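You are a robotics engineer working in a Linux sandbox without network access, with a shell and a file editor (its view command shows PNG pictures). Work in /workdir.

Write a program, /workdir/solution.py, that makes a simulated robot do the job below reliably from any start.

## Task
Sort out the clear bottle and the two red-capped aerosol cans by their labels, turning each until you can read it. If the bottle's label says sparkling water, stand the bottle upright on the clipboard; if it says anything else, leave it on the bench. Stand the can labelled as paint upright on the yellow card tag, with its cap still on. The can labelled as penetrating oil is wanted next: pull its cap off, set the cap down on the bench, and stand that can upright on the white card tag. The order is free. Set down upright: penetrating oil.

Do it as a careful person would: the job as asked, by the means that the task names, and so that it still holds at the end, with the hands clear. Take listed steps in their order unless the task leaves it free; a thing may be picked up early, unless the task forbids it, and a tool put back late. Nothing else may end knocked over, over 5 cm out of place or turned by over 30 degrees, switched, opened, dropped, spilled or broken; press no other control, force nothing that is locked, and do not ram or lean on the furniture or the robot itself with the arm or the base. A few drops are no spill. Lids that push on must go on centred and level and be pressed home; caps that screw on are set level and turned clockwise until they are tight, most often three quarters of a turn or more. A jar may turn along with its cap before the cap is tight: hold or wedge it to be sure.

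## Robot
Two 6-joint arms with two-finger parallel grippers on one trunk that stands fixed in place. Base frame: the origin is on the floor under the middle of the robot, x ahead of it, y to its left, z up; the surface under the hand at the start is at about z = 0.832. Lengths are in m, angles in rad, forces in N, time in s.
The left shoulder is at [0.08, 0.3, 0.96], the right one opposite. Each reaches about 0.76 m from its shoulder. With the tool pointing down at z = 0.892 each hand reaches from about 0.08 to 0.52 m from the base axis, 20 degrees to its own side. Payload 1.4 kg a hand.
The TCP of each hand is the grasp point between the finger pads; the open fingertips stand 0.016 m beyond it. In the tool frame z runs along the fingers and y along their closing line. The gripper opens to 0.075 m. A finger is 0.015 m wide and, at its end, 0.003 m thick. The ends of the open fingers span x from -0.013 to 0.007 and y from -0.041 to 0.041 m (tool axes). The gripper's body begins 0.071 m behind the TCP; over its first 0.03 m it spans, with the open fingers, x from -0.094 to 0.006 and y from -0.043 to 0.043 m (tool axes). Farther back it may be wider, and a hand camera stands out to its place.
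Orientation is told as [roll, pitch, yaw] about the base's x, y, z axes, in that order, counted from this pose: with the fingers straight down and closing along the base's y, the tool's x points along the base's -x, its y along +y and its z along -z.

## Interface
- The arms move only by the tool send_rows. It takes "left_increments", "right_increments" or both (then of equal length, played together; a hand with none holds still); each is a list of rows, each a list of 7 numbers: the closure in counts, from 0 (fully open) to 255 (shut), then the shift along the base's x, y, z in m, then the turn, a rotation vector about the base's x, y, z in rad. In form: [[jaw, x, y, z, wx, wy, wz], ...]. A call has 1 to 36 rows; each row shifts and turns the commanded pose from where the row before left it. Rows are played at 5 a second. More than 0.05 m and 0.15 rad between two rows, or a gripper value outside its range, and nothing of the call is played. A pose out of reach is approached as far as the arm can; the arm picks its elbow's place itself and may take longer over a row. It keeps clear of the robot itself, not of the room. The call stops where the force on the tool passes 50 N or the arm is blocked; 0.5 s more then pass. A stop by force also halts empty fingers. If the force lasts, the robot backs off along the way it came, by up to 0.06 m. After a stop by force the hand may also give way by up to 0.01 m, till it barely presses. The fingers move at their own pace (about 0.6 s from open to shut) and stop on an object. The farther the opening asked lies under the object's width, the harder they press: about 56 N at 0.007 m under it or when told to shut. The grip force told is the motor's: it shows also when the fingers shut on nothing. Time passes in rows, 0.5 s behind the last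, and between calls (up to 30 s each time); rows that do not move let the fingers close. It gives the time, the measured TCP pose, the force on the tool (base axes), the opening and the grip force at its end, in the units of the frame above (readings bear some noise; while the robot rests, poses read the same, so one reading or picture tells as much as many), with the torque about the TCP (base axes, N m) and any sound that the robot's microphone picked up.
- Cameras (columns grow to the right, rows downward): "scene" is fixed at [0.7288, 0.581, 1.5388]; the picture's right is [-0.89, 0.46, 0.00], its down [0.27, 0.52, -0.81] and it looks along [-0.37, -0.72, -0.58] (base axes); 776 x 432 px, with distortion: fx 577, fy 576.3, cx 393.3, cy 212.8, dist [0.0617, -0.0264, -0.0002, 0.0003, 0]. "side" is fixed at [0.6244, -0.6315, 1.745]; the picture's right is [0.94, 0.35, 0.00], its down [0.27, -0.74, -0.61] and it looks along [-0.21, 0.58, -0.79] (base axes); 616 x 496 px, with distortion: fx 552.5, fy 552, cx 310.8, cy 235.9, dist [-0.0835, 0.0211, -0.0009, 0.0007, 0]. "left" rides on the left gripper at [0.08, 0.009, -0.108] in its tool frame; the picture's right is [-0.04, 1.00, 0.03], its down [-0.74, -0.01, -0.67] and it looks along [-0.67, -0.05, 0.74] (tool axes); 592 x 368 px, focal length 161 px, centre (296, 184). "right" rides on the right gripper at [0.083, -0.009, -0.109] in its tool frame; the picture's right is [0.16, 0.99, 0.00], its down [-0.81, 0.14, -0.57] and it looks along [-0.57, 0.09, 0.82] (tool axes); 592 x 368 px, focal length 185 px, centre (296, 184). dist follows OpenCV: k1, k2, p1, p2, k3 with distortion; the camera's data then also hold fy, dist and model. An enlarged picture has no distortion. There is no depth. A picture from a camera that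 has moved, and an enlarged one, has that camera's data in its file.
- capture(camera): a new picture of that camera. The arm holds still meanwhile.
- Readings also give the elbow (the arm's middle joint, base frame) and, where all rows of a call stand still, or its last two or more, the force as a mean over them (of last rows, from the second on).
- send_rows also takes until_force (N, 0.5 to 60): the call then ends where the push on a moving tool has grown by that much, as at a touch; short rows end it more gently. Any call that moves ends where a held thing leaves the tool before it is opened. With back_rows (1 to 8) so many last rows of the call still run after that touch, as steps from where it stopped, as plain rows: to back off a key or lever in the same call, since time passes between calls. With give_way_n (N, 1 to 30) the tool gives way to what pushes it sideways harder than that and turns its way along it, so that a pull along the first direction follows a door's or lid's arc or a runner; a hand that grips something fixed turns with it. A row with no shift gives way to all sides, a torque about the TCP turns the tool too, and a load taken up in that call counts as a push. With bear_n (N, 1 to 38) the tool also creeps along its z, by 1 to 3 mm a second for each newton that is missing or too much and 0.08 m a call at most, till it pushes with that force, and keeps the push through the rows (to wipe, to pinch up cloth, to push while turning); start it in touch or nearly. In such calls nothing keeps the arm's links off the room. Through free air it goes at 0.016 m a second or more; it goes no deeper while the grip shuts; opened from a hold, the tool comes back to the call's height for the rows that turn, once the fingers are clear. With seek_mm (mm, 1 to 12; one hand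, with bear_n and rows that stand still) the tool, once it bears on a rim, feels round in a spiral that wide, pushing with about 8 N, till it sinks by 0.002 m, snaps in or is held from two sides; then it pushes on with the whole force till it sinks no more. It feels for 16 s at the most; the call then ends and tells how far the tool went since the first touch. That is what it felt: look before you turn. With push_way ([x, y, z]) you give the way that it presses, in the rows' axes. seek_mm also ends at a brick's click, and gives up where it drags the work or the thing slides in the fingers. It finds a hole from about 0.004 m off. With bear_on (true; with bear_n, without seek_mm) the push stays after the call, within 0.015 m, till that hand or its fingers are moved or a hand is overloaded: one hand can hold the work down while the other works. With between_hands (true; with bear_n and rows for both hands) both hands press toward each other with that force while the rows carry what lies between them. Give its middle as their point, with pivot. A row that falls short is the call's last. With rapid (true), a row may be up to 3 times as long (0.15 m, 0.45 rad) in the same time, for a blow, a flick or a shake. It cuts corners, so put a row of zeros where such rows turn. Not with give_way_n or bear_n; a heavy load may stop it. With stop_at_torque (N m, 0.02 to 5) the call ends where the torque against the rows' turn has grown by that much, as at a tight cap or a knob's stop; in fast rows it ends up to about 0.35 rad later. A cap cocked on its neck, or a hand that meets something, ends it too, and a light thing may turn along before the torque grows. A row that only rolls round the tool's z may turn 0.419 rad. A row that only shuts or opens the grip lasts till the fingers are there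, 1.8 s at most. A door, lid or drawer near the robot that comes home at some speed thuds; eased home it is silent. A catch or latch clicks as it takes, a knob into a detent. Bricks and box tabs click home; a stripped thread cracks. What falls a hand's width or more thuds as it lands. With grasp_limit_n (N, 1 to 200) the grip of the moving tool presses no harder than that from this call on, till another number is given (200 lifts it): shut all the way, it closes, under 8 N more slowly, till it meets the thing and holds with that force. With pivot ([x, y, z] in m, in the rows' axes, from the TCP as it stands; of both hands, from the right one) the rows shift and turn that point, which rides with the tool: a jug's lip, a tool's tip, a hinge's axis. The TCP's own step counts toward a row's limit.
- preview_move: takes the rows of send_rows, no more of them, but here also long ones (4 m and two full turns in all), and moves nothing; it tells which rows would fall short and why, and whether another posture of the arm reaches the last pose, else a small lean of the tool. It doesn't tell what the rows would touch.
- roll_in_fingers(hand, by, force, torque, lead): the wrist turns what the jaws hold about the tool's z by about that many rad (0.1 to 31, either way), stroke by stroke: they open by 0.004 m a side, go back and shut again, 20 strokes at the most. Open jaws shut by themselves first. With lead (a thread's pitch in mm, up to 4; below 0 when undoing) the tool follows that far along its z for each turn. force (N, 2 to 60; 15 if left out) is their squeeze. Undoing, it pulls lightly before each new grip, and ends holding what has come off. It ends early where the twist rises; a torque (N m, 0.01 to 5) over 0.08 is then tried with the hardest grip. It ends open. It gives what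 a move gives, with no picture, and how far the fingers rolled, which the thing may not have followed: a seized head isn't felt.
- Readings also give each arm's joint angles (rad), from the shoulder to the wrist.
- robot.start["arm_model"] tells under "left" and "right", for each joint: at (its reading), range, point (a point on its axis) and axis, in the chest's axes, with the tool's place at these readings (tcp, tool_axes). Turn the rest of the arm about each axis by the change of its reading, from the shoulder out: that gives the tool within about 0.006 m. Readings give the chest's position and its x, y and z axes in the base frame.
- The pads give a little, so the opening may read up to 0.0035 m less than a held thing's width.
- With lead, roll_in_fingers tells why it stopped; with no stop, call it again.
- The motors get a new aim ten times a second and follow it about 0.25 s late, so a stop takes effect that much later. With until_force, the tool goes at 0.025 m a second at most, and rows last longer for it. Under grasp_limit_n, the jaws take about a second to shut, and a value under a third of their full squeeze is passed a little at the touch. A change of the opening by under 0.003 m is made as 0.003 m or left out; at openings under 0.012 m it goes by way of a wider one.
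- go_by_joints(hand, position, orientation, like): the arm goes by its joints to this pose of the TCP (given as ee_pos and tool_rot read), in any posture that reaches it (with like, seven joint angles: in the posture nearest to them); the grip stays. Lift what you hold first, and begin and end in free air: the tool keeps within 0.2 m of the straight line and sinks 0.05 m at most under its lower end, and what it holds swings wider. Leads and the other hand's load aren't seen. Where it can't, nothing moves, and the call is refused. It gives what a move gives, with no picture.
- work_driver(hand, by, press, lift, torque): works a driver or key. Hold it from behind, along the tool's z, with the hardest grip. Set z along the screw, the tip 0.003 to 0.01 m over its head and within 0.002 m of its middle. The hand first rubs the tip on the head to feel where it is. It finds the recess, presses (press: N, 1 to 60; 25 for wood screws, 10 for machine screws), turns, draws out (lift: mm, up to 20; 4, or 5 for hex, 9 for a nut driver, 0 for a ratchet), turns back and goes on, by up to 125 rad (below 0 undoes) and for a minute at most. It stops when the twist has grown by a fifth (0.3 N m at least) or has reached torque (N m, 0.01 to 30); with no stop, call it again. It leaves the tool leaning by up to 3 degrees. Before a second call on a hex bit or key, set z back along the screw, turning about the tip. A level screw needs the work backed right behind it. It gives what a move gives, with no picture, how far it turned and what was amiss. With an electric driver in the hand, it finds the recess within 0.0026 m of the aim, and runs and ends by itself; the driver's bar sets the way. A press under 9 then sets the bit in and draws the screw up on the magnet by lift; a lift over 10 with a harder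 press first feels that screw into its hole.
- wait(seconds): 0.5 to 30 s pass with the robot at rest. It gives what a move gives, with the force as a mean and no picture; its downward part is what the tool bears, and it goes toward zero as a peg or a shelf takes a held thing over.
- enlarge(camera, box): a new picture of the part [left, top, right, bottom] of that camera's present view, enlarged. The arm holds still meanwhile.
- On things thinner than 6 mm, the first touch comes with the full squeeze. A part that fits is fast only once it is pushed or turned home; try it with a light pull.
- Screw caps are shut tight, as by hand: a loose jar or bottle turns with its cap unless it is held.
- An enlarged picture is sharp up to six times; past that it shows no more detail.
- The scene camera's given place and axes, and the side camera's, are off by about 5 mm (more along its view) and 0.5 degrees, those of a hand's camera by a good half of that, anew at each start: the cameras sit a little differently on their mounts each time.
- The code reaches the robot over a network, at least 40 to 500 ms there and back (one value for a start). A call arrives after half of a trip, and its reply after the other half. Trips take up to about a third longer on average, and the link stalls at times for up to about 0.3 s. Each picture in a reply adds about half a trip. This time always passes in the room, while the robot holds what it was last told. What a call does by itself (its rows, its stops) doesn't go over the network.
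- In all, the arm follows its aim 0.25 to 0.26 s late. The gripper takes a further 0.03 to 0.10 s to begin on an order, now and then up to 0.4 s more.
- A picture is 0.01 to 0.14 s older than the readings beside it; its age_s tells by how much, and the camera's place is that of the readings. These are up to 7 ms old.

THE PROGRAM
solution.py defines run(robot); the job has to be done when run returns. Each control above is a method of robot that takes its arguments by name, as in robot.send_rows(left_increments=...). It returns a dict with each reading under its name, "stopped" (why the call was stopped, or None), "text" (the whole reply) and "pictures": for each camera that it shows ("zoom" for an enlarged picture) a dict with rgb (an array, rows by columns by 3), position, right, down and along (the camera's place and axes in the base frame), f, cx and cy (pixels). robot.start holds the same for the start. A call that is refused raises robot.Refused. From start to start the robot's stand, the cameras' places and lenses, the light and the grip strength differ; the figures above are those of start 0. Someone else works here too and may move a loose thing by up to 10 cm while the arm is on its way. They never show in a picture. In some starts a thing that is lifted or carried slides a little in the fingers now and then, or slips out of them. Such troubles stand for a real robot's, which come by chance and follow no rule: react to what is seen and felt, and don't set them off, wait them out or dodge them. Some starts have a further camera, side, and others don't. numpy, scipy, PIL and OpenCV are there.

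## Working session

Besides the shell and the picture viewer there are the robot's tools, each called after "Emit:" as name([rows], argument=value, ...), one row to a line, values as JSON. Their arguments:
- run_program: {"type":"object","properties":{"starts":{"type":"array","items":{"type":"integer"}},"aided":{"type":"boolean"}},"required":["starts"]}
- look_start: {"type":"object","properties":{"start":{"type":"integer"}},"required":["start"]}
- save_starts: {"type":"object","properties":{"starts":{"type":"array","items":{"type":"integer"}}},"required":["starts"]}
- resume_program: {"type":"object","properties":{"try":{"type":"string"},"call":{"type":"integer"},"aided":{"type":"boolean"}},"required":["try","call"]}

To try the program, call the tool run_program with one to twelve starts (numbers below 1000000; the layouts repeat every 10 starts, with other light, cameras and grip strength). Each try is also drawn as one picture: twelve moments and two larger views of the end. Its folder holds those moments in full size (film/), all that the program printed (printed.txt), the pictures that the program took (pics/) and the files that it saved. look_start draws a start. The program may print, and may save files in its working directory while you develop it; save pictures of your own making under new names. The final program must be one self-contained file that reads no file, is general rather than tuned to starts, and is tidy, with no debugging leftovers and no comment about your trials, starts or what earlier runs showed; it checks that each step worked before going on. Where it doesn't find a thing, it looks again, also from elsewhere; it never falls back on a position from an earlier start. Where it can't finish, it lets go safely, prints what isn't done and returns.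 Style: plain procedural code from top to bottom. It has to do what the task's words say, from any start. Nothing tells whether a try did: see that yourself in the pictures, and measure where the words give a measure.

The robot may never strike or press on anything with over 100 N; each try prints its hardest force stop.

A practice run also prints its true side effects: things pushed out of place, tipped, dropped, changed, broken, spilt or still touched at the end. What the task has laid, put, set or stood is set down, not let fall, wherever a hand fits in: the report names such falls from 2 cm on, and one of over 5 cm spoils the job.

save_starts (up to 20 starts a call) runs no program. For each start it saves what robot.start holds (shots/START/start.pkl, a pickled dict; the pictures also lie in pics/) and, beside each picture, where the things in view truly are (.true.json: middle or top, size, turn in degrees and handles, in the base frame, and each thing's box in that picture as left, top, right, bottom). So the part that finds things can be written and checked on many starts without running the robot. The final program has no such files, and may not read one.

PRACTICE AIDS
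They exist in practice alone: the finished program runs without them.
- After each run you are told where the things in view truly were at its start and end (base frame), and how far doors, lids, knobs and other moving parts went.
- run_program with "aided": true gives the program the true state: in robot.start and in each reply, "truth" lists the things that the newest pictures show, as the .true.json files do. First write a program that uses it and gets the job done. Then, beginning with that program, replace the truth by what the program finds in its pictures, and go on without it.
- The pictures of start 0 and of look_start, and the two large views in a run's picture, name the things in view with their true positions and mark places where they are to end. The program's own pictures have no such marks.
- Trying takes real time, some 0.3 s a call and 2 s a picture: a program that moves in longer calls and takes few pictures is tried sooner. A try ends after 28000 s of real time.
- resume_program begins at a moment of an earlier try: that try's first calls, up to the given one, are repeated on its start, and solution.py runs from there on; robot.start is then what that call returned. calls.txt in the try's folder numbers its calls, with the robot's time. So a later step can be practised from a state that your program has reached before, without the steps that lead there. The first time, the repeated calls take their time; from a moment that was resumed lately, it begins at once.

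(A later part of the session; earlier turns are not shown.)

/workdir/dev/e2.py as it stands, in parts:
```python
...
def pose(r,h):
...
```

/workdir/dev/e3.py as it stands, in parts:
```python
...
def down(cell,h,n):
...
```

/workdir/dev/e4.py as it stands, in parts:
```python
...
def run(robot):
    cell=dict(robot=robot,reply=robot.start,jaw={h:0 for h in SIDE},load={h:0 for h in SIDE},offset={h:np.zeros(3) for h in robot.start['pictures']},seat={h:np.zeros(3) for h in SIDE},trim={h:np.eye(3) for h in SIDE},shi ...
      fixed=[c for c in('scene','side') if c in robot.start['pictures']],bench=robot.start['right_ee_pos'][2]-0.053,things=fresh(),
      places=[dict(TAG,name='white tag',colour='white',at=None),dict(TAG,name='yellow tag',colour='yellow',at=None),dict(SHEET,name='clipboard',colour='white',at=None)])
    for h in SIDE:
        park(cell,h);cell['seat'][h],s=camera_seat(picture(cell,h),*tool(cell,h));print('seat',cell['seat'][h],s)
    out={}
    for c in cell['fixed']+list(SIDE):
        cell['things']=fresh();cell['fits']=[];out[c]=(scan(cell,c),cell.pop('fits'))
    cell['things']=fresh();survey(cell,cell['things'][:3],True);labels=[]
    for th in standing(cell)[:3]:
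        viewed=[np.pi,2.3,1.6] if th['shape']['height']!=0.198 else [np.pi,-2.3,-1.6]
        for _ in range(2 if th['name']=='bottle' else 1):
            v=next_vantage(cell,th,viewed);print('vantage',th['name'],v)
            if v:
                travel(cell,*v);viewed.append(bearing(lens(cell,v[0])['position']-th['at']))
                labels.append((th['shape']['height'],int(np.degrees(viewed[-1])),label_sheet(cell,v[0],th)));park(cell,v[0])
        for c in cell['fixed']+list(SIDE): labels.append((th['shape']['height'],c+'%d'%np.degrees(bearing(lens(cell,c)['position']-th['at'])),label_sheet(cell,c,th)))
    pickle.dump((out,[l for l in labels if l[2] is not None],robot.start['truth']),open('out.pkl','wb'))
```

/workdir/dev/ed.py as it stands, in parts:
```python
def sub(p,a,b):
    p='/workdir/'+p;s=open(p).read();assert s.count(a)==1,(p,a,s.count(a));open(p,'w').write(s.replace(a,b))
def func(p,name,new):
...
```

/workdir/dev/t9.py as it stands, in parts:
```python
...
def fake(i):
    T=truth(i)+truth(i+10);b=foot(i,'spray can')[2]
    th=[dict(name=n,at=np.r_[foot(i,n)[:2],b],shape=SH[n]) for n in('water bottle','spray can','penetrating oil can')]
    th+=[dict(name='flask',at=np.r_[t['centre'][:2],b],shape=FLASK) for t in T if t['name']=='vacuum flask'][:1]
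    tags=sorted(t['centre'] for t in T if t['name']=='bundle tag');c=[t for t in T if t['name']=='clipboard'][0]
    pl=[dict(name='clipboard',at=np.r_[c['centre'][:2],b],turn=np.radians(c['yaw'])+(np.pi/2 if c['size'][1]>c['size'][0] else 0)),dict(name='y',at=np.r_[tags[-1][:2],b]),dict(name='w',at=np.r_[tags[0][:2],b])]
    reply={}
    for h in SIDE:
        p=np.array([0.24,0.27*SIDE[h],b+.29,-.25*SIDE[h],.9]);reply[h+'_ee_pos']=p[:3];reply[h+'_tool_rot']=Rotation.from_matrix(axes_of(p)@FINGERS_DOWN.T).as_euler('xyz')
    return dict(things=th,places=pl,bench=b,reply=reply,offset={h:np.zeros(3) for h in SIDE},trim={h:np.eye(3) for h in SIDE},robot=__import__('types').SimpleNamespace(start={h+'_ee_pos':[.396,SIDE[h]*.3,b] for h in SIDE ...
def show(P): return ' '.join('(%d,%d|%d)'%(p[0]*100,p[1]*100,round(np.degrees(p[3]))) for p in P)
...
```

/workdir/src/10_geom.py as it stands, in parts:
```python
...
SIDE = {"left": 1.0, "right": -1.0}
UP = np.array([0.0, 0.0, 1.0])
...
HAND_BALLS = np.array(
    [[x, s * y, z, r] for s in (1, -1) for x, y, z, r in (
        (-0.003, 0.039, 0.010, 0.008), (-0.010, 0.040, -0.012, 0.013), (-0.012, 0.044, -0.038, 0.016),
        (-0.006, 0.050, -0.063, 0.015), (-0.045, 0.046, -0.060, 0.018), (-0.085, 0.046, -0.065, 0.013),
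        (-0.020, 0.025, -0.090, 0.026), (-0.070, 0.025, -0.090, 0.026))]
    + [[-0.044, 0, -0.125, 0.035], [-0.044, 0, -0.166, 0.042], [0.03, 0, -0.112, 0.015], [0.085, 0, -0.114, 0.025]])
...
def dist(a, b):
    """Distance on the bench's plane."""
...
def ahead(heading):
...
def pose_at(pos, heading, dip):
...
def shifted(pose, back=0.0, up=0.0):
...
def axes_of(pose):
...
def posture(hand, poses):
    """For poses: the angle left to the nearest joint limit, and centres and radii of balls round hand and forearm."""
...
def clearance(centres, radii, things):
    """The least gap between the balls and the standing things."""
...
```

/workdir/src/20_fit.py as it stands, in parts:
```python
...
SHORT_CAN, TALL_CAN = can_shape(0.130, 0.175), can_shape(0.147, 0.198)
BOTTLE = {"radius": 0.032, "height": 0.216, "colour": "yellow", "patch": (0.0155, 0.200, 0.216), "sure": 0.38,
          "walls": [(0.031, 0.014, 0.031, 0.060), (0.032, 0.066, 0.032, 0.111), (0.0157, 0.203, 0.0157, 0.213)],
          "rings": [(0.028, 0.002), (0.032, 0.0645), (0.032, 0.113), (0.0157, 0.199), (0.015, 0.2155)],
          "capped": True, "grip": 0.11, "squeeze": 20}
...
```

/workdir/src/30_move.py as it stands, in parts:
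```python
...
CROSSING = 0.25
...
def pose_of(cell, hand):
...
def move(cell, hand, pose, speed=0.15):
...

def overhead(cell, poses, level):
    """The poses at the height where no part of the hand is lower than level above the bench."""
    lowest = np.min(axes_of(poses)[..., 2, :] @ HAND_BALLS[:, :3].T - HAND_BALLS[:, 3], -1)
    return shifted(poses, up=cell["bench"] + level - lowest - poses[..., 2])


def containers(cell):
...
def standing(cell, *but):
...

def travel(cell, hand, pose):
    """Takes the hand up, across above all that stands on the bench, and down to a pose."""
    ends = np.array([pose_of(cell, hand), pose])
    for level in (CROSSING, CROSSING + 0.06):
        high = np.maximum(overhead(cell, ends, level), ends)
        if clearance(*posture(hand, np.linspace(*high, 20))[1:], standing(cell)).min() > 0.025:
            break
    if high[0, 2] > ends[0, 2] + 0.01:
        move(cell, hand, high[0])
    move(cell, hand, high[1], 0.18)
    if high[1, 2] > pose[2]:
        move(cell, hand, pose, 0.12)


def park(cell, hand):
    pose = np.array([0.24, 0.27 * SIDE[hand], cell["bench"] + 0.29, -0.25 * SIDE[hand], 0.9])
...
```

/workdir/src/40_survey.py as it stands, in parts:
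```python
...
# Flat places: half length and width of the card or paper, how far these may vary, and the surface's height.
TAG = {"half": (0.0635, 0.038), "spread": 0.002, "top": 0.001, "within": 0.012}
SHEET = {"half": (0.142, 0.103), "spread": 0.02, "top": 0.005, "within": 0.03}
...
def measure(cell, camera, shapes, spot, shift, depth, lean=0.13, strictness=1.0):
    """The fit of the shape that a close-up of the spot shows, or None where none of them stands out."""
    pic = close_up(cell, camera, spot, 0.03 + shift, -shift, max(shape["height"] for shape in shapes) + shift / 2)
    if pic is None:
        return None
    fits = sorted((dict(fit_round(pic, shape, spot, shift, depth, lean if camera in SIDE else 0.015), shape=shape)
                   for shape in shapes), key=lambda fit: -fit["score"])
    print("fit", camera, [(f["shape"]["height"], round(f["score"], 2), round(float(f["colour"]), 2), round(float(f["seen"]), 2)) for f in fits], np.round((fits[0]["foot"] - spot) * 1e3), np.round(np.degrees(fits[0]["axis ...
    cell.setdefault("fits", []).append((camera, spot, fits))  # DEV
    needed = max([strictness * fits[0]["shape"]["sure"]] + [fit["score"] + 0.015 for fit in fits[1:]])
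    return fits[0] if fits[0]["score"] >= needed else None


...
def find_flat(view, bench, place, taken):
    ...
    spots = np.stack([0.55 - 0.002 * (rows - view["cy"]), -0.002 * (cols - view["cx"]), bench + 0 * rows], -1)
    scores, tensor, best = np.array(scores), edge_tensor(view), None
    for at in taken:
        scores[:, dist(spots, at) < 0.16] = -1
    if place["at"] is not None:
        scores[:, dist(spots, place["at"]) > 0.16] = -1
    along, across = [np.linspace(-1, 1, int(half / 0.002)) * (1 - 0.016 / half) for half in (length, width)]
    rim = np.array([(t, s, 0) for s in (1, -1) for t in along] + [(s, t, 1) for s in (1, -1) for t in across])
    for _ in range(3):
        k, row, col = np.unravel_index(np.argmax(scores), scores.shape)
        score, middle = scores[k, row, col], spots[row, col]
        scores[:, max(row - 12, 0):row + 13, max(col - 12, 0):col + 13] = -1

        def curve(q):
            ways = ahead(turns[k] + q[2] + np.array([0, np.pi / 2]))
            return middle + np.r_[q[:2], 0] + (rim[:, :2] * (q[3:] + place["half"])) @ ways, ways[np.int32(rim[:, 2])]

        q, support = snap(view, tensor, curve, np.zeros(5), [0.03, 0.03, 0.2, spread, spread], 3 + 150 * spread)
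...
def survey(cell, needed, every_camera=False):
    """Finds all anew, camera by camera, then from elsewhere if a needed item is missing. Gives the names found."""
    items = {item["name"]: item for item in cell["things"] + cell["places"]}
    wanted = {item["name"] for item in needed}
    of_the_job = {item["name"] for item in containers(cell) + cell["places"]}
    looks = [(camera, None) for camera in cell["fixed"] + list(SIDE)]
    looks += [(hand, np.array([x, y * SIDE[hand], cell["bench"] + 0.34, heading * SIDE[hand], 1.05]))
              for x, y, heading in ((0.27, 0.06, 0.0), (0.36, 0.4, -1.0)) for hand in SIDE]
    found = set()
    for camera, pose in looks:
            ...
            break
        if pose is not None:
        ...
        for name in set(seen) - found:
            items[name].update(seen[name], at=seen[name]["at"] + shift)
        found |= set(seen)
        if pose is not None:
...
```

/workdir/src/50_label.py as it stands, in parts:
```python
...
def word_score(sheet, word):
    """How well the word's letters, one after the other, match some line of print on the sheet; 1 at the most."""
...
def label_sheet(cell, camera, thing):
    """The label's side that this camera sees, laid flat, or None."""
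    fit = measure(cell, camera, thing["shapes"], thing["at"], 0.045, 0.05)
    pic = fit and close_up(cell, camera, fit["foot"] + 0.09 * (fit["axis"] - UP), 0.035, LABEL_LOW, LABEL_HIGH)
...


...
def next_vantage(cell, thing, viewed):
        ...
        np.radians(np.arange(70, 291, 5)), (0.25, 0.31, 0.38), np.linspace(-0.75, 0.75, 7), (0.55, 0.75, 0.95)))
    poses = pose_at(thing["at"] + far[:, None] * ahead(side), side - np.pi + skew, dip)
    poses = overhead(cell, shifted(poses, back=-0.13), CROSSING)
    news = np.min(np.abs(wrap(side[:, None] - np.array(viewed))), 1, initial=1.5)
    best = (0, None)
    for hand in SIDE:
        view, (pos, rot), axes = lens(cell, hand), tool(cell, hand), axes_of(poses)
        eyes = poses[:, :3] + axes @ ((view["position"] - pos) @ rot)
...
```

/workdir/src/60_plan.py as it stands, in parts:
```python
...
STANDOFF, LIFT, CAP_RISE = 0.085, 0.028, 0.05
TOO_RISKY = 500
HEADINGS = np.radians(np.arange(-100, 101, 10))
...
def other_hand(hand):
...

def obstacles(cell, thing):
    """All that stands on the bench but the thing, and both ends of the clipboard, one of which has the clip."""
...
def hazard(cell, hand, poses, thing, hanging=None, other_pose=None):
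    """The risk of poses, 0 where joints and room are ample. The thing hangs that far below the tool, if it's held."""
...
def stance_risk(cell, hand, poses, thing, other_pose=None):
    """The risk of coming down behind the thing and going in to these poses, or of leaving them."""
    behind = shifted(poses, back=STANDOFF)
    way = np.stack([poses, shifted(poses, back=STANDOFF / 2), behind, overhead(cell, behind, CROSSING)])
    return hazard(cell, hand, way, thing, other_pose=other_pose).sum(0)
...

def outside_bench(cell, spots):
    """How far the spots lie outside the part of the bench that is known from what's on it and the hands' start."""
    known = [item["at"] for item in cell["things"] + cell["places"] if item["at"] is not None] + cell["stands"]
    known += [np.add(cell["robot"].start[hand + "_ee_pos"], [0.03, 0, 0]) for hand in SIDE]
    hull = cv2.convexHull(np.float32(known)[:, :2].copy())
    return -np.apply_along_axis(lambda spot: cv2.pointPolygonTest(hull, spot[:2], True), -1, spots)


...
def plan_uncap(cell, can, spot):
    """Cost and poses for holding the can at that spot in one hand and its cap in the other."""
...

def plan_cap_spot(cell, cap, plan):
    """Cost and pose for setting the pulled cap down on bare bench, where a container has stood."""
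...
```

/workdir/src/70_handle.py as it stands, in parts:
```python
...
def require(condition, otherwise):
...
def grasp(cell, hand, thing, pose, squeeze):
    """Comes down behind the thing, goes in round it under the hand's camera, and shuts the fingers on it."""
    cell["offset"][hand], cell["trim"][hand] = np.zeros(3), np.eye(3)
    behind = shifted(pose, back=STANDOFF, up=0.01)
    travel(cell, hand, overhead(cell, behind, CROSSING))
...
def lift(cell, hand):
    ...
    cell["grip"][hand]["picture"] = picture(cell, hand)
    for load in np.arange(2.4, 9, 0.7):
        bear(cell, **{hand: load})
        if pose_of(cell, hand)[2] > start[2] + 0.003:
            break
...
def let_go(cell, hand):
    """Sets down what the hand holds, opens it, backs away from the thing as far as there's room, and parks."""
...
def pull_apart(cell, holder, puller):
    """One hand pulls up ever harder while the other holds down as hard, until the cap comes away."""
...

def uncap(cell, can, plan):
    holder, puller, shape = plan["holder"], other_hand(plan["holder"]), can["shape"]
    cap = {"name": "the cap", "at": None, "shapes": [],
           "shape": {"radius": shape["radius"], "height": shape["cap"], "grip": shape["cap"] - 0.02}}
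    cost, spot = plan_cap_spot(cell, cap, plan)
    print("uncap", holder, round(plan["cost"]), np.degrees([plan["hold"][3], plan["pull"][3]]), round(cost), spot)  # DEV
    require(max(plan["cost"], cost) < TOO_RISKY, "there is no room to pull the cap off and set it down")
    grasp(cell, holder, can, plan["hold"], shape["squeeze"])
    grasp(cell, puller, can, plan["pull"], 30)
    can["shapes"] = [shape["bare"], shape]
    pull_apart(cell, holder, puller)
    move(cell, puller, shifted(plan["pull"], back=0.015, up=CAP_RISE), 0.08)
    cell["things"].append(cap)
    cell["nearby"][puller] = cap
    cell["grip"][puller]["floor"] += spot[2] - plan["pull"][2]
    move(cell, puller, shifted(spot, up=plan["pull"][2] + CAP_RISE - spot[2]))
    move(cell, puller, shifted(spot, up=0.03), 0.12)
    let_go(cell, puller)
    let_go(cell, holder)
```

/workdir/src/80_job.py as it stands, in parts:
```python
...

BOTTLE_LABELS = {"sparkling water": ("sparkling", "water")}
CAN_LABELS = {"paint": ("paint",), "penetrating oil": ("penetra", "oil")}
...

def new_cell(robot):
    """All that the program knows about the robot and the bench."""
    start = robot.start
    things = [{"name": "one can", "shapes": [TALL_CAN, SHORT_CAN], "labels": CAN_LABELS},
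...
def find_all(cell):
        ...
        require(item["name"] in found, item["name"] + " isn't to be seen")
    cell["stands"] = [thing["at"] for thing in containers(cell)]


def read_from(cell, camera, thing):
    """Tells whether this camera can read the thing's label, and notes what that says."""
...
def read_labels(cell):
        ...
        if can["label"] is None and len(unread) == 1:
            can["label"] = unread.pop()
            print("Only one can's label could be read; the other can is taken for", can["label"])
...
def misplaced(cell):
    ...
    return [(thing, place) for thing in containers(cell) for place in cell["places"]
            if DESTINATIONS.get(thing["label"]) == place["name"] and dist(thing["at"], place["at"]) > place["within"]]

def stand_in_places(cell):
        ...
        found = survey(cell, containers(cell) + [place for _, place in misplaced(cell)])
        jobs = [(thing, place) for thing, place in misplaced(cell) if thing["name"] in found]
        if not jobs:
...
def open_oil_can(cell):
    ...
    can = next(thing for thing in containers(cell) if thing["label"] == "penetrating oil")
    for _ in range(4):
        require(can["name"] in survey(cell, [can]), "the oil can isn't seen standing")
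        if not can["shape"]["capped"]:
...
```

```bash
cd /workdir/dev; python3 - <<'E'
from ed import *
p='src/30_move.py'
func(p,'overhead','''
def overhead(cell, hand, poses, level=CROSSING):
    """The poses raised till no part of the hand is below level, and less steep where the wrist needs that."""
    best = None
    for steepest in (np.pi, 0.9, 0.55):
        high = pose_at(poses[..., :3], poses[..., 3], np.minimum(poses[..., 4], steepest))
        lowest = high[..., 2] + np.min(axes_of(high)[..., 2, :] @ HAND_BALLS[:, :3].T - HAND_BALLS[:, 3], -1)
        high = shifted(high, up=np.maximum(cell["bench"] + level - lowest, 0))
        best = high if best is None else np.where(posture(hand, best)[0][..., None] > 0.15, best, high)
    return best
''')
func(p,'travel','''
def travel(cell, hand, pose):
    """Takes the hand up, across above all that stands on the bench, and down to a pose. Local corrections lapse."""
    cell["offset"][hand], cell["trim"][hand] = np.zeros(3), np.eye(3)
    ends = np.array([pose_of(cell, hand), pose])
    for level in (CROSSING, CROSSING + 0.06):
        high = overhead(cell, hand, ends, level)
        if clearance(*posture(hand, np.linspace(*high, 20))[1:], standing(cell)).min() > 0.025:
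            break
    if high[0, 2] > ends[0, 2] + 0.01:
        move(cell, hand, high[0])
    move(cell, hand, high[1], 0.18)
    if high[1, 2] > pose[2] + 0.001:
        move(cell, hand, pose, 0.12)
''')
sub('src/50_label.py','''    poses = pose_at(thing["at"] + far[:, None] * ahead(side), side - np.pi + skew, dip)
    poses = overhead(cell, shifted(poses, back=-0.13), CROSSING)
''','''    around = shifted(pose_at(thing["at"] + far[:, None] * ahead(side), side - np.pi + skew, dip), back=-0.13)
''')
sub('src/50_label.py','''        view, (pos, rot), axes''','''        poses = overhead(cell, hand, around)
        view, (pos, rot), axes''')
sub('src/50_label.py','thing["at"], 0.045, 0.05)','thing["at"], 0.055, 0.05)')
sub('src/60_plan.py','overhead(cell, behind, CROSSING)','overhead(cell, hand, behind)')
sub('src/70_handle.py','overhead(cell, behind, CROSSING)','overhead(cell, hand, behind)')
sub('src/70_handle.py','''    cell["offset"][hand], cell["trim"][hand] = np.zeros(3), np.eye(3)
''','')
sub('src/70_handle.py','np.arange(2.4, 9, 0.7)','np.arange(1.6, 14, 0.8)')
sub('src/70_handle.py','start[2] + 0.003:','start[2] + 0.007:')
sub('src/70_handle.py','''    for _ in range(3):
        move(cell, hand, shifted(start, up=LIFT)''','''    for _ in range(4):
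        move(cell, hand, shifted(start, up=LIFT)''')
p='src/40_survey.py'
sub(p,'''    needed = max([strictness * fits[0]["shape"]["sure"]] + [fit["score"] + 0.015 for fit in fits[1:]])
    return fits[0] if fits[0]["score"] >= needed else None''','''    return fits[0] if fits[0]["score"] >= strictness * fits[0]["shape"]["sure"] else None''')
sub(p,'or None where none of them stands out','or None where it shows none of them')
sub(p,'"within": 0.012','"within": 0.018')
sub(p,'''            items[name].update(seen[name], at=seen[name]["at"] + shift)
''','''            was, now = items[name]["at"], seen[name]["at"] + shift
            rough = "turn" in seen[name] and (camera in SIDE or not seen[name]["clear"])
            if was is None or not rough or dist(was, now) > 0.02:
                items[name].update(seen[name], at=now)
''')
p='src/60_plan.py'
func(p,'obstacles','''
def on_clipboard(cell, ends, sides):
    board = next(place for place in cell["places"] if place["name"] == "clipboard")
    return [board["at"] + end * ahead(board["turn"]) + side * ahead(board["turn"] + np.pi / 2)
            for end in (-ends, ends) for side in (-sides, sides)]


def obstacles(cell, thing):
    """All that stands on the bench but the thing, and both ends of the clipboard, one of which has the clip."""
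    clip = {"radius": 0.03, "height": 0.02}
    return standing(cell, thing) + [{"at": at, "shape": clip} for at in on_clipboard(cell, 0.14, 0.03)]
''')
func(p,'outside_bench','''
def outside_bench(cell, spots):
    """How far the spots lie outside the part of the bench that is known from what stands and lies on it."""
    known = [item["at"] for item in standing(cell) + cell["places"]] + cell["stands"] + on_clipboard(cell, 0.08, 0.05)
    hull = cv2.convexHull(np.float32(known)[:, :2].copy())
    return -np.apply_along_axis(lambda spot: cv2.pointPolygonTest(hull, spot[:2], True), -1, spots)
''')
func(p,'plan_cap_spot','''
def off_paper(cell, spot):
    """Tells whether a can or cap on that spot is clear of the tags and the clipboard."""
    return all(np.any(np.abs(ahead(place["turn"] + np.array([0, np.pi / 2])) @ (spot - place["at"]))
                      > np.add(place["half"], place["spread"] + 0.048)) for place in cell["places"])


def plan_cap_spot(cell, hand, cap, start, other_pose=None):
    """Cost and pose for setting the cap down on bare bench, best where a container has stood, from a low pose."""
    spots = [(0, spot) for spot in cell["stands"]]
    spots += [(30, np.r_[start[:2], cell["bench"]] + 0.07 * ahead(k * np.pi / 4)) for k in range(8)]
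    options = [(TOO_RISKY, None)]
    for doubt, spot in spots:
        if off_paper(cell, spot) and outside_bench(cell, spot) < 0.02:
            ends = pose_at(spot + cap["shape"]["grip"] * UP, HEADINGS, start[4])
            way = np.linspace(start, shifted(ends, up=LIFT), 8)
            costs = (hazard(cell, hand, way, cap, 0.02, other_pose).sum(0) + doubt + 20 * dist(spot, start)
                     + stance_risk(cell, hand, ends, cap, other_pose) + np.abs(HEADINGS - start[3]))
            options.append((costs.min(), ends[np.argmin(costs)]))
    return min(options, key=lambda option: option[0])
''')
func('src/70_handle.py','uncap','''
def uncap(cell, can, plan):
    """One hand holds the can where it stands; the other pulls the cap off, brings it low and sets it down."""
    holder, puller, shape = plan["holder"], other_hand(plan["holder"]), can["shape"]
    cap = {"name": "the cap", "at": None, "shapes": [],
           "shape": {"radius": shape["radius"], "height": shape["cap"], "grip": shape["cap"] - 0.02}}
    drop = shape["height"] - shape["cap"]
    beside = shifted(plan["pull"], back=0.095, up=LIFT - drop)
    cost, spot = plan_cap_spot(cell, puller, cap, beside, plan["hold"])
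    print("uncap", holder, round(plan["cost"]), np.degrees([plan["hold"][3], plan["pull"][3]]), round(cost), spot)  # DEV
    require(max(plan["cost"], cost) < TOO_RISKY, "there is no room to pull the cap off and set it down")
    grasp(cell, holder, can, plan["hold"], shape["squeeze"])
    grasp(cell, puller, can, plan["pull"], 30)
    can["shapes"] = [shape["bare"], shape]
    pull_apart(cell, holder, puller)
    move(cell, puller, shifted(plan["pull"], back=0.015, up=CAP_RISE), 0.08)
    move(cell, puller, shifted(plan["pull"], back=0.095, up=CAP_RISE), 0.1)
    cell["things"].append(cap)
    cell["nearby"][puller] = cap
    cell["grip"][puller]["floor"] -= drop
    move(cell, puller, beside, 0.12)
    move(cell, puller, shifted(spot, up=LIFT), 0.1)
    let_go(cell, puller)
    let_go(cell, holder)
''')
p='src/80_job.py'
s=open('/workdir/'+p).read();a=s.index('BOTTLE_LABELS =');b=s.index('\n\ndef new_cell')
open('/workdir/'+p,'w').write(s[:a]+'''# The products: the words (or their stems) that tell them, the container they come in, and where they belong.
PRODUCTS = {"sparkling water": {"words": ("sparkling", "water"), "shape": BOTTLE, "place": "clipboard"},
            "paint": {"words": ("paint",), "shape": TALL_CAN, "place": "yellow tag"},
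            "penetrating oil": {"words": ("penetra", "oil"), "shape": SHORT_CAN, "place": "white tag"}}
BOTTLE_LABELS, CAN_LABELS = ["sparkling water"], ["paint", "penetrating oil"]
'''+s[b:])
func(p,'read_from','''
def identify(thing, label):
    thing.update(PRODUCTS[label], label=label, shapes=[PRODUCTS[label]["shape"]])


def read_from(cell, camera, thing):
    """Tells whether this camera can read the thing's label, and notes what that says."""
    sheet = label_sheet(cell, camera, thing)
    for label in thing["labels"]:
        print("words", thing["name"], camera, label, sheet is not None and [round(float(word_score(sheet, word)), 2) for word in PRODUCTS[label]["words"]])  # DEV
        if sheet is not None and all(word_score(sheet, word) > 0.77 for word in PRODUCTS[label]["words"]):
            identify(thing, label)
    return thing["label"] is not None
''')
sub(p,'can["label"] = unread.pop()','identify(can, unread.pop())')
sub(p,'DESTINATIONS.get(thing["label"])','thing.get("place")')
sub(p,'''    cell["stands"] = [thing["at"] for thing in containers(cell)]
''','')
sub(p,'''        jobs = [(thing''','''        cell["stands"] += [thing["at"] for thing in containers(cell) if thing["name"] in found
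                           and all(dist(thing["at"], spot) > 0.04 for spot in cell["stands"])]
        jobs = [(thing''')
sub('dev/t9.py',"dict(name='y',","dict(TAG,turn=np.pi/2,name='y',");sub('dev/t9.py',"dict(name='w',","dict(TAG,turn=np.pi/2,name='w',");sub('dev/t9.py',"dict(name='clipboard',","dict(SHEET,name='clipboard',")
E
python3 - <<'E'
from t9 import *
for i in range(10):
    cell=fake(i)
    for t,p in zip(cell['things'],cell['places']): t['at']=p['at']
    can=cell['things'][2];u=plan_uncap(cell,can,can['at']);cap=dict(shape=dict(radius=.033,height=.045,grip=.025))
    c,sp=plan_cap_spot(cell,other_hand(u['holder']),cap,shifted(u['pull'],back=.095,up=LIFT-.13),u['hold']);print(i,round(u['cost']),round(c),sp is not None and show([sp]),end=' | ')
for x,h in((.305,'left'),(.396,'right')):
    a=np.array([x,SIDE[h]*.3,cell['bench']+.053,0,np.pi/2]);o=overhead(cell,h,a);print(o.round(2).tolist(),posture(h,np.linspace(a,o,9))[0].round(2).tolist())
E
./mk.sh
```

```text
0 18 8 (52,17|-50) | 1 16 6 (48,26|-40) | 2 23 7 (50,33|-20) | 3 20 6 (51,24|-40) | 4 20 7 (52,32|-20) | 5 19 7 (46,29|-30) | 6 21 7 (48,29|-30) | 7 17 6 (51,24|-40) | 8 28 10 (50,36|-20) | 9 18 6 (47,28|-20) | [0.3, 0.3, 1.09, 0.0, 0.9] [0.62, 0.6, 0.56, 0.53, 0.5, 0.48, 0.46, 0.44, 0.43]
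[0.4, -0.3, 1.09, 0.0, 0.9] [0.51, 0.52, 0.53, 0.53, 0.53, 0.53, 0.53, 0.53, 0.54]
1318 solution.py
```

```bash
cd /workdir && ls && wc -l src/*.py && cat src/80_job.py src/70_handle.py
```

```text
__pycache__
dev
pics
runs
shots
solution.py
src
start0
view
  138 src/10_geom.py
  208 src/20_fit.py
  170 src/30_move.py
  182 src/40_survey.py
   82 src/50_label.py
  170 src/60_plan.py
  169 src/70_handle.py
  159 src/80_job.py
 1278 total


# ---------------------------------------------------------------- the job

# The products: the words (or their stems) that tell them, the container they come in, and where they belong.
PRODUCTS = {"sparkling water": {"words": ("sparkling", "water"), "shape": BOTTLE, "place": "clipboard"},
            "paint": {"words": ("paint",), "shape": TALL_CAN, "place": "yellow tag"},
            "penetrating oil": {"words": ("penetra", "oil"), "shape": SHORT_CAN, "place": "white tag"}}
BOTTLE_LABELS, CAN_LABELS = ["sparkling water"], ["paint", "penetrating oil"]


def new_cell(robot):
    """All that the program knows about the robot and the bench."""
    start = robot.start
    things = [{"name": "one can", "shapes": [TALL_CAN, SHORT_CAN], "labels": CAN_LABELS},
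              {"name": "the other can", "shapes": [SHORT_CAN, TALL_CAN], "labels": CAN_LABELS},
              {"name": "the bottle", "shapes": [BOTTLE], "labels": BOTTLE_LABELS},
              {"name": "flask", "shapes": [FLASK], "within": 0.05}]
    places = [dict(SHEET, name="clipboard", colour="white"), dict(TAG, name="white tag", colour="white"),
              dict(TAG, name="yellow tag", colour="yellow")]
    return {"robot": robot, "reply": start, "fixed": [name for name in ("scene", "side") if name in start["pictures"]],
            "bench": start["right_ee_pos"][2] - 0.053,
            "things": [{"at": None, "label": None, "within": 0.015, **thing} for thing in things],
            "places": [dict(place, at=None) for place in places], "stands": [],
            "offset": dict.fromkeys(start["pictures"], np.zeros(3)), "trim": dict.fromkeys(SIDE, np.eye(3)),
            "seat": dict.fromkeys(SIDE, np.zeros(3)), "jaw": dict.fromkeys(SIDE, OPEN), "load": dict.fromkeys(SIDE, 0),
            "nearby": dict.fromkeys(SIDE), "grip": dict.fromkeys(SIDE)}


def find_all(cell):
    for hand in SIDE:
        park(cell, hand)
        shift, support = camera_seat(picture(cell, hand), *tool(cell, hand))
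        print("seat", shift, support)  # DEV
        if support > 0.25:
            cell["seat"][hand] = cell["seat"][hand] + shift
    needed = containers(cell) + cell["places"]
    found = survey(cell, needed, every_camera=True)
    common_error = np.median(list(cell["offset"].values()), 0) * [1, 1, 0]
    cell["offset"] = {camera: offset - common_error for camera, offset in cell["offset"].items()}
    for item in cell["things"] + cell["places"]:
        item["at"] = item["at"] - common_error if item["name"] in found else None
    for item in needed:
        require(item["name"] in found, item["name"] + " isn't to be seen")


def identify(thing, label):
    thing.update(PRODUCTS[label], label=label, shapes=[PRODUCTS[label]["shape"]])


def read_from(cell, camera, thing):
    """Tells whether this camera can read the thing's label, and notes what that says."""
    sheet = label_sheet(cell, camera, thing)
    for label in thing["labels"]:
        print("words", thing["name"], camera, label, sheet is not None and [round(float(word_score(sheet, word)), 2) for word in PRODUCTS[label]["words"]])  # DEV
        if sheet is not None and all(word_score(sheet, word) > 0.77 for word in PRODUCTS[label]["words"]):
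            identify(thing, label)
    return thing["label"] is not None


def read_all_round(cell, thing):
    """Tries every camera where it is, then takes a hand's camera round the thing."""
    if any(read_from(cell, camera, thing) for camera in cell["fixed"] + list(SIDE)):
        return
    viewed = [np.pi]
    while thing["label"] is None and len(viewed) < 7 and (vantage := next_vantage(cell, thing, viewed)):
        hand, pose = vantage
        travel(cell, hand, pose)
        viewed.append(bearing(lens(cell, hand)["position"] - thing["at"]))
        print("vantage", np.degrees(viewed[-1]))  # DEV
        read_from(cell, hand, thing)
        park(cell, hand)


def read_labels(cell):
    """Reads each label, turning its container while no side in view tells what it holds."""
    for thing in containers(cell):
        for turns in range(3):
            if thing["label"] is None and turns:
                require(thing["name"] in survey(cell, [thing]), thing["name"] + " isn't to be seen")
                carry(cell, plan_turn(cell, thing))
            if thing["label"] is None:
                read_all_round(cell, thing)
    cans = [thing for thing in containers(cell) if thing["labels"] is CAN_LABELS]
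    unread = set(CAN_LABELS) - {can["label"] for can in cans}
    for can in cans:
        if can["label"] is None and len(unread) == 1:
            identify(can, unread.pop())
            print("Only one can's label could be read; the other can is taken for", can["label"])
    require(not unread, "the cans' labels couldn't be told apart")


def misplaced(cell):
    """The containers that don't stand where their labels send them, each with that place."""
    return [(thing, place) for thing in containers(cell) for place in cell["places"]
            if thing.get("place") == place["name"] and dist(thing["at"], place["at"]) > place["within"]]


def stand_in_places(cell):
    """Carries containers until a fresh look shows each upright in its place."""
    for _ in range(12):
        found = survey(cell, containers(cell) + [place for _, place in misplaced(cell)])
        cell["stands"] += [thing["at"] for thing in containers(cell) if thing["name"] in found
                           and all(dist(thing["at"], spot) > 0.04 for spot in cell["stands"])]
        jobs = [(thing, place) for thing, place in misplaced(cell) if thing["name"] in found]
        if not jobs:
            for thing in containers(cell):
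                require(thing["name"] in found, thing["name"] + " isn't seen standing")
            return
        carry(cell, plan_order(cell, jobs))
    raise RuntimeError("the containers don't stay in their places")


def open_oil_can(cell):
    """Pulls the oil can's cap off, after moving the can if both hands haven't room where it stands."""
    can = next(thing for thing in containers(cell) if thing["label"] == "penetrating oil")
    for _ in range(4):
        require(can["name"] in survey(cell, [can]), "the oil can isn't seen standing")
        if not can["shape"]["capped"]:
            return
        plan = plan_uncap(cell, can, can["at"])
        if plan["cost"] < TOO_RISKY:
            uncap(cell, can, plan)
        else:
            spot = min(free_spots(cell, can), key=lambda spot: plan_uncap(cell, can, spot)["cost"])
            carry(cell, plan_carry(cell, can, spot))
    raise RuntimeError("the cap is still on")


def attempt(cell, step):
    """Tells whether the step succeeded in a few tries; after a failed one both hands let go safely."""
    troubles = (RuntimeError, cell["robot"].Refused)
    for _ in range(6):
        try:
            step(cell)
            return True
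        except troubles as trouble:
            print("Trouble:", trouble)
        for hand in 2 * sorted(SIDE, key=lambda hand: -pose_of(cell, hand)[2]):
            try:
                let_go(cell, hand)
            except troubles as trouble:
                print("Trouble in letting go:", trouble)
    return False


def run(robot):
    cell = new_cell(robot)
    if not attempt(cell, find_all):
        print("Not done: the containers and their places weren't all found, so nothing is sorted.")
        return
    if not attempt(cell, read_labels):
        print("Not done: the labels couldn't be read, so nothing is sorted.")
        return
    attempt(cell, stand_in_places)
    if not attempt(cell, open_oil_can):
        print("Not done: the oil can's cap isn't off.")
    if not attempt(cell, stand_in_places):
        print("Not done: not every container is seen standing in its place.")


# ---------------------------------------------------------------- handling things

def require(condition, otherwise):
    if not condition:
        raise RuntimeError(otherwise)


def check_unmoved(cell):
    seen = scan(cell, cell["fixed"][0])
    for item in cell["things"] + cell["places"]:
        now = seen.get(item["name"])
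        if now and now["clear"] and item["at"] is not None:
            require(dist(now["at"], item["at"]) < 0.01 + item["within"], item["name"] + " has moved")


def grasp(cell, hand, thing, pose, squeeze):
    """Comes down behind the thing, goes in round it under the hand's camera, and shuts the fingers on it."""
    behind = shifted(pose, back=STANDOFF, up=0.01)
    travel(cell, hand, overhead(cell, hand, behind))
    check_unmoved(cell)
    cell["nearby"][hand] = thing
    move(cell, hand, behind, 0.12)
    check_unmoved(cell)
    fit = measure(cell, hand, [thing["shape"]], thing["at"], 0.04, 0.04, strictness=0.7)
    require(fit, thing["name"] + " isn't before the hand")
    align_hand(cell, hand, fit, thing["at"])
    for back in (0.055, 0.032):
        move(cell, hand, shifted(pose, back=back), 0.05)
        fit = measure(cell, hand, [thing["shape"]], thing["at"], 0.012, 0.008, 0.03, strictness=0.6)
        require(fit, thing["name"] + " isn't before the hand")
        cell["offset"][hand] = cell["offset"][hand] + thing["at"] - foot_at_height(cell, hand, fit, thing["at"][2])
    move(cell, hand, shifted(pose, back=-0.002), 0.05)
    require(dist(pose_of(cell, hand), pose) < 0.01, "the hand didn't get round " + thing["name"])
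    set_jaws(cell, hand, SHUT, grasp_limit_n=squeeze)
    require(gap(cell, hand) > 0.045, "the fingers missed " + thing["name"])
    cell["grip"][hand] = {"floor": pose_of(cell, hand)[2], "slid": 0.0, "picture": None}


def look_for_slide(cell, hand):
    """How far the held container has slid down in the fingers, by its look in the hand's camera then and now."""
    grip, thing = cell["grip"][hand], cell["nearby"][hand]
    fit, height = {"foot": thing["at"], "axis": UP, "shape": thing["shape"]}, thing["shape"]["grip"]
    sheets = [unrolled(dict(grip["picture"], rgb=pic["rgb"]), fit, height - 0.11, height + 0.045, 0.0005)
              for pic in (grip["picture"], picture(cell, hand))]
    then, now = [np.tanh(cv2.Sobel(cv2.GaussianBlur(np.log(np.float32(sheet) + 20), (0, 0), 2), -1, 0, 1))
                 for sheet in sheets]
    _, likeness, _, (_, row) = cv2.minMaxLoc(cv2.matchTemplate(now[:, 15:-15], then[10:180, 25:-25],
                                                               cv2.TM_CCOEFF_NORMED))
    grip["slid"] = 0.0005 * (row - 10) if likeness > 0.3 else pose_of(cell, hand)[2] - grip["floor"]
    print("slide %.1f likeness %.2f" % (grip["slid"] * 1e3, likeness))  # DEV
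    return grip["slid"]


def look_from_outside(cell, hand):
    """Corrects the hand's place by where the fixed cameras see the container that it holds."""
    grip, thing, pose = cell["grip"][hand], cell["nearby"][hand], pose_of(cell, hand)
    foot = np.r_[pose[:2], cell["bench"] + pose[2] - grip["floor"] - grip["slid"]]
    errors = [foot_at_height(cell, camera, fit, foot[2]) - foot for camera in cell["fixed"]
              if (fit := measure(cell, camera, [thing["shape"]], foot, 0.02, 0.02, strictness=0.85))]
    print("hover", np.round(np.array(errors) * 1e3).tolist())  # DEV
    if errors:
        cell["offset"][hand] = cell["offset"][hand] + np.mean(errors, 0)


def lift(cell, hand):
    """Takes the weight over bit by bit, so that the soft arm neither tilts nor drags the thing, and raises it."""
    start = pose_of(cell, hand)
    cell["grip"][hand]["picture"] = picture(cell, hand)
    for load in np.arange(1.6, 14, 0.8):
        bear(cell, **{hand: load})
        if pose_of(cell, hand)[2] > start[2] + 0.007:
            break
    for _ in range(4):
        move(cell, hand, shifted(start, up=LIFT), 0.06)
        if pose_of(cell, hand)[2] > start[2] + LIFT / 2:
            return
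    raise RuntimeError(cell["nearby"][hand]["name"] + " didn't come up")


def set_down(cell, hand):
    """Lowers what the hand holds until it sinks no more and the bench bears its weight."""
    grip, pose = cell["grip"][hand], pose_of(cell, hand)
    above = pose[2] - grip["floor"] - grip["slid"]
    if above > 0.01:
        move(cell, hand, shifted(pose, up=0.005 - above), 0.06)
    if cell["load"][hand]:
        bear(cell, **{hand: 0})
    for load in np.arange(-0.7, -5, -0.7):
        height = pose_of(cell, hand)[2]
        bear(cell, **{hand: load})
        if pose_of(cell, hand)[2] > height - 0.0012:
            break
    bear(cell, **{hand: load + 1})


def let_go(cell, hand):
    """Sets down what the hand holds, opens it, backs away from the thing as far as there's room, and parks."""
    thing = cell["nearby"][hand]
    if cell["grip"][hand]:
        if gap(cell, hand) > 0.045:
            set_down(cell, hand)
        thing["at"] = np.r_[pose_of(cell, hand)[:2], cell["bench"]]
    if cell["jaw"][hand] != OPEN:
        set_jaws(cell, hand, OPEN)
    cell["grip"][hand], cell["nearby"][hand], cell["load"][hand] = None, None, 0
    if thing is not None:
        pose = pose_of(cell, hand)
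        way = np.linspace(pose, shifted(pose, back=max(STANDOFF - dist(pose, thing["at"]), 0), up=0.02), 7)
        free = np.cumprod(hazard(cell, hand, way[1:], thing) < hazard(cell, hand, pose, thing) + TOO_RISKY / 2)
        move(cell, hand, way[free.sum()], 0.06)
    park(cell, hand)


def carry(cell, plan):
    """Carries a container low and leg by leg. One that slides far in the fingers is set down for a new grip."""
    hand, thing, path = plan["hand"], plan["thing"], plan["path"]
    require(plan["cost"] < TOO_RISKY, "there is no safe way for " + thing["name"])
    print("carry", thing["name"], hand, round(plan["cost"]), np.round(path[[0, len(path) // 2, -1]][:, [0, 1, 3]] * [1000, 1000, 57.3]).tolist())  # DEV
    grasp(cell, hand, thing, path[0], thing["shape"]["squeeze"])
    lift(cell, hand)
    for pose, height in [(pose, LIFT) for pose in legs_of(path)] + [(path[-1], 0.008)]:
        slid = look_for_slide(cell, hand)
        if slid > 0.012 and outside_bench(cell, pose_of(cell, hand)) < 0.045:
            break
        if height < LIFT:
            look_from_outside(cell, hand)
        move(cell, hand, shifted(pose, up=cell["grip"][hand]["floor"] + slid + height - pose[2]), 0.08)
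    let_go(cell, hand)


def pull_apart(cell, holder, puller):
    """One hand pulls up ever harder while the other holds down as hard, until the cap comes away."""
    start = pose_of(cell, puller)
    apart = start[2] - pose_of(cell, holder)[2]
    for force in np.arange(1.5, 26, 1.5):
        bear(cell, **{puller: force, holder: -force})
        if pose_of(cell, puller)[2] - pose_of(cell, holder)[2] > apart + 0.007:
            cell["load"][puller] = 0
            move(cell, puller, shifted(start, back=0.004, up=0.027), 0.08)
            return
    bear(cell, left=0, right=0)
    raise RuntimeError("the cap doesn't come off")


def uncap(cell, can, plan):
    """One hand holds the can where it stands; the other pulls the cap off, brings it low and sets it down."""
    holder, puller, shape = plan["holder"], other_hand(plan["holder"]), can["shape"]
    cap = {"name": "the cap", "at": None, "shapes": [],
           "shape": {"radius": shape["radius"], "height": shape["cap"], "grip": shape["cap"] - 0.02}}
    drop = shape["height"] - shape["cap"]
    beside = shifted(plan["pull"], back=0.095, up=LIFT - drop)
    cost, spot = plan_cap_spot(cell, puller, cap, beside, plan["hold"])
    print("uncap", holder, round(plan["cost"]), np.degrees([plan["hold"][3], plan["pull"][3]]), round(cost), spot)  # DEV
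    require(max(plan["cost"], cost) < TOO_RISKY, "there is no room to pull the cap off and set it down")
    grasp(cell, holder, can, plan["hold"], shape["squeeze"])
    grasp(cell, puller, can, plan["pull"], 30)
    can["shapes"] = [shape["bare"], shape]
    pull_apart(cell, holder, puller)
    move(cell, puller, shifted(plan["pull"], back=0.015, up=CAP_RISE), 0.08)
    move(cell, puller, shifted(plan["pull"], back=0.095, up=CAP_RISE), 0.1)
    cell["things"].append(cap)
    cell["nearby"][puller] = cap
    cell["grip"][puller]["floor"] -= drop
    move(cell, puller, beside, 0.12)
    move(cell, puller, shifted(spot, up=LIFT), 0.1)
    let_go(cell, puller)
    let_go(cell, holder)
```

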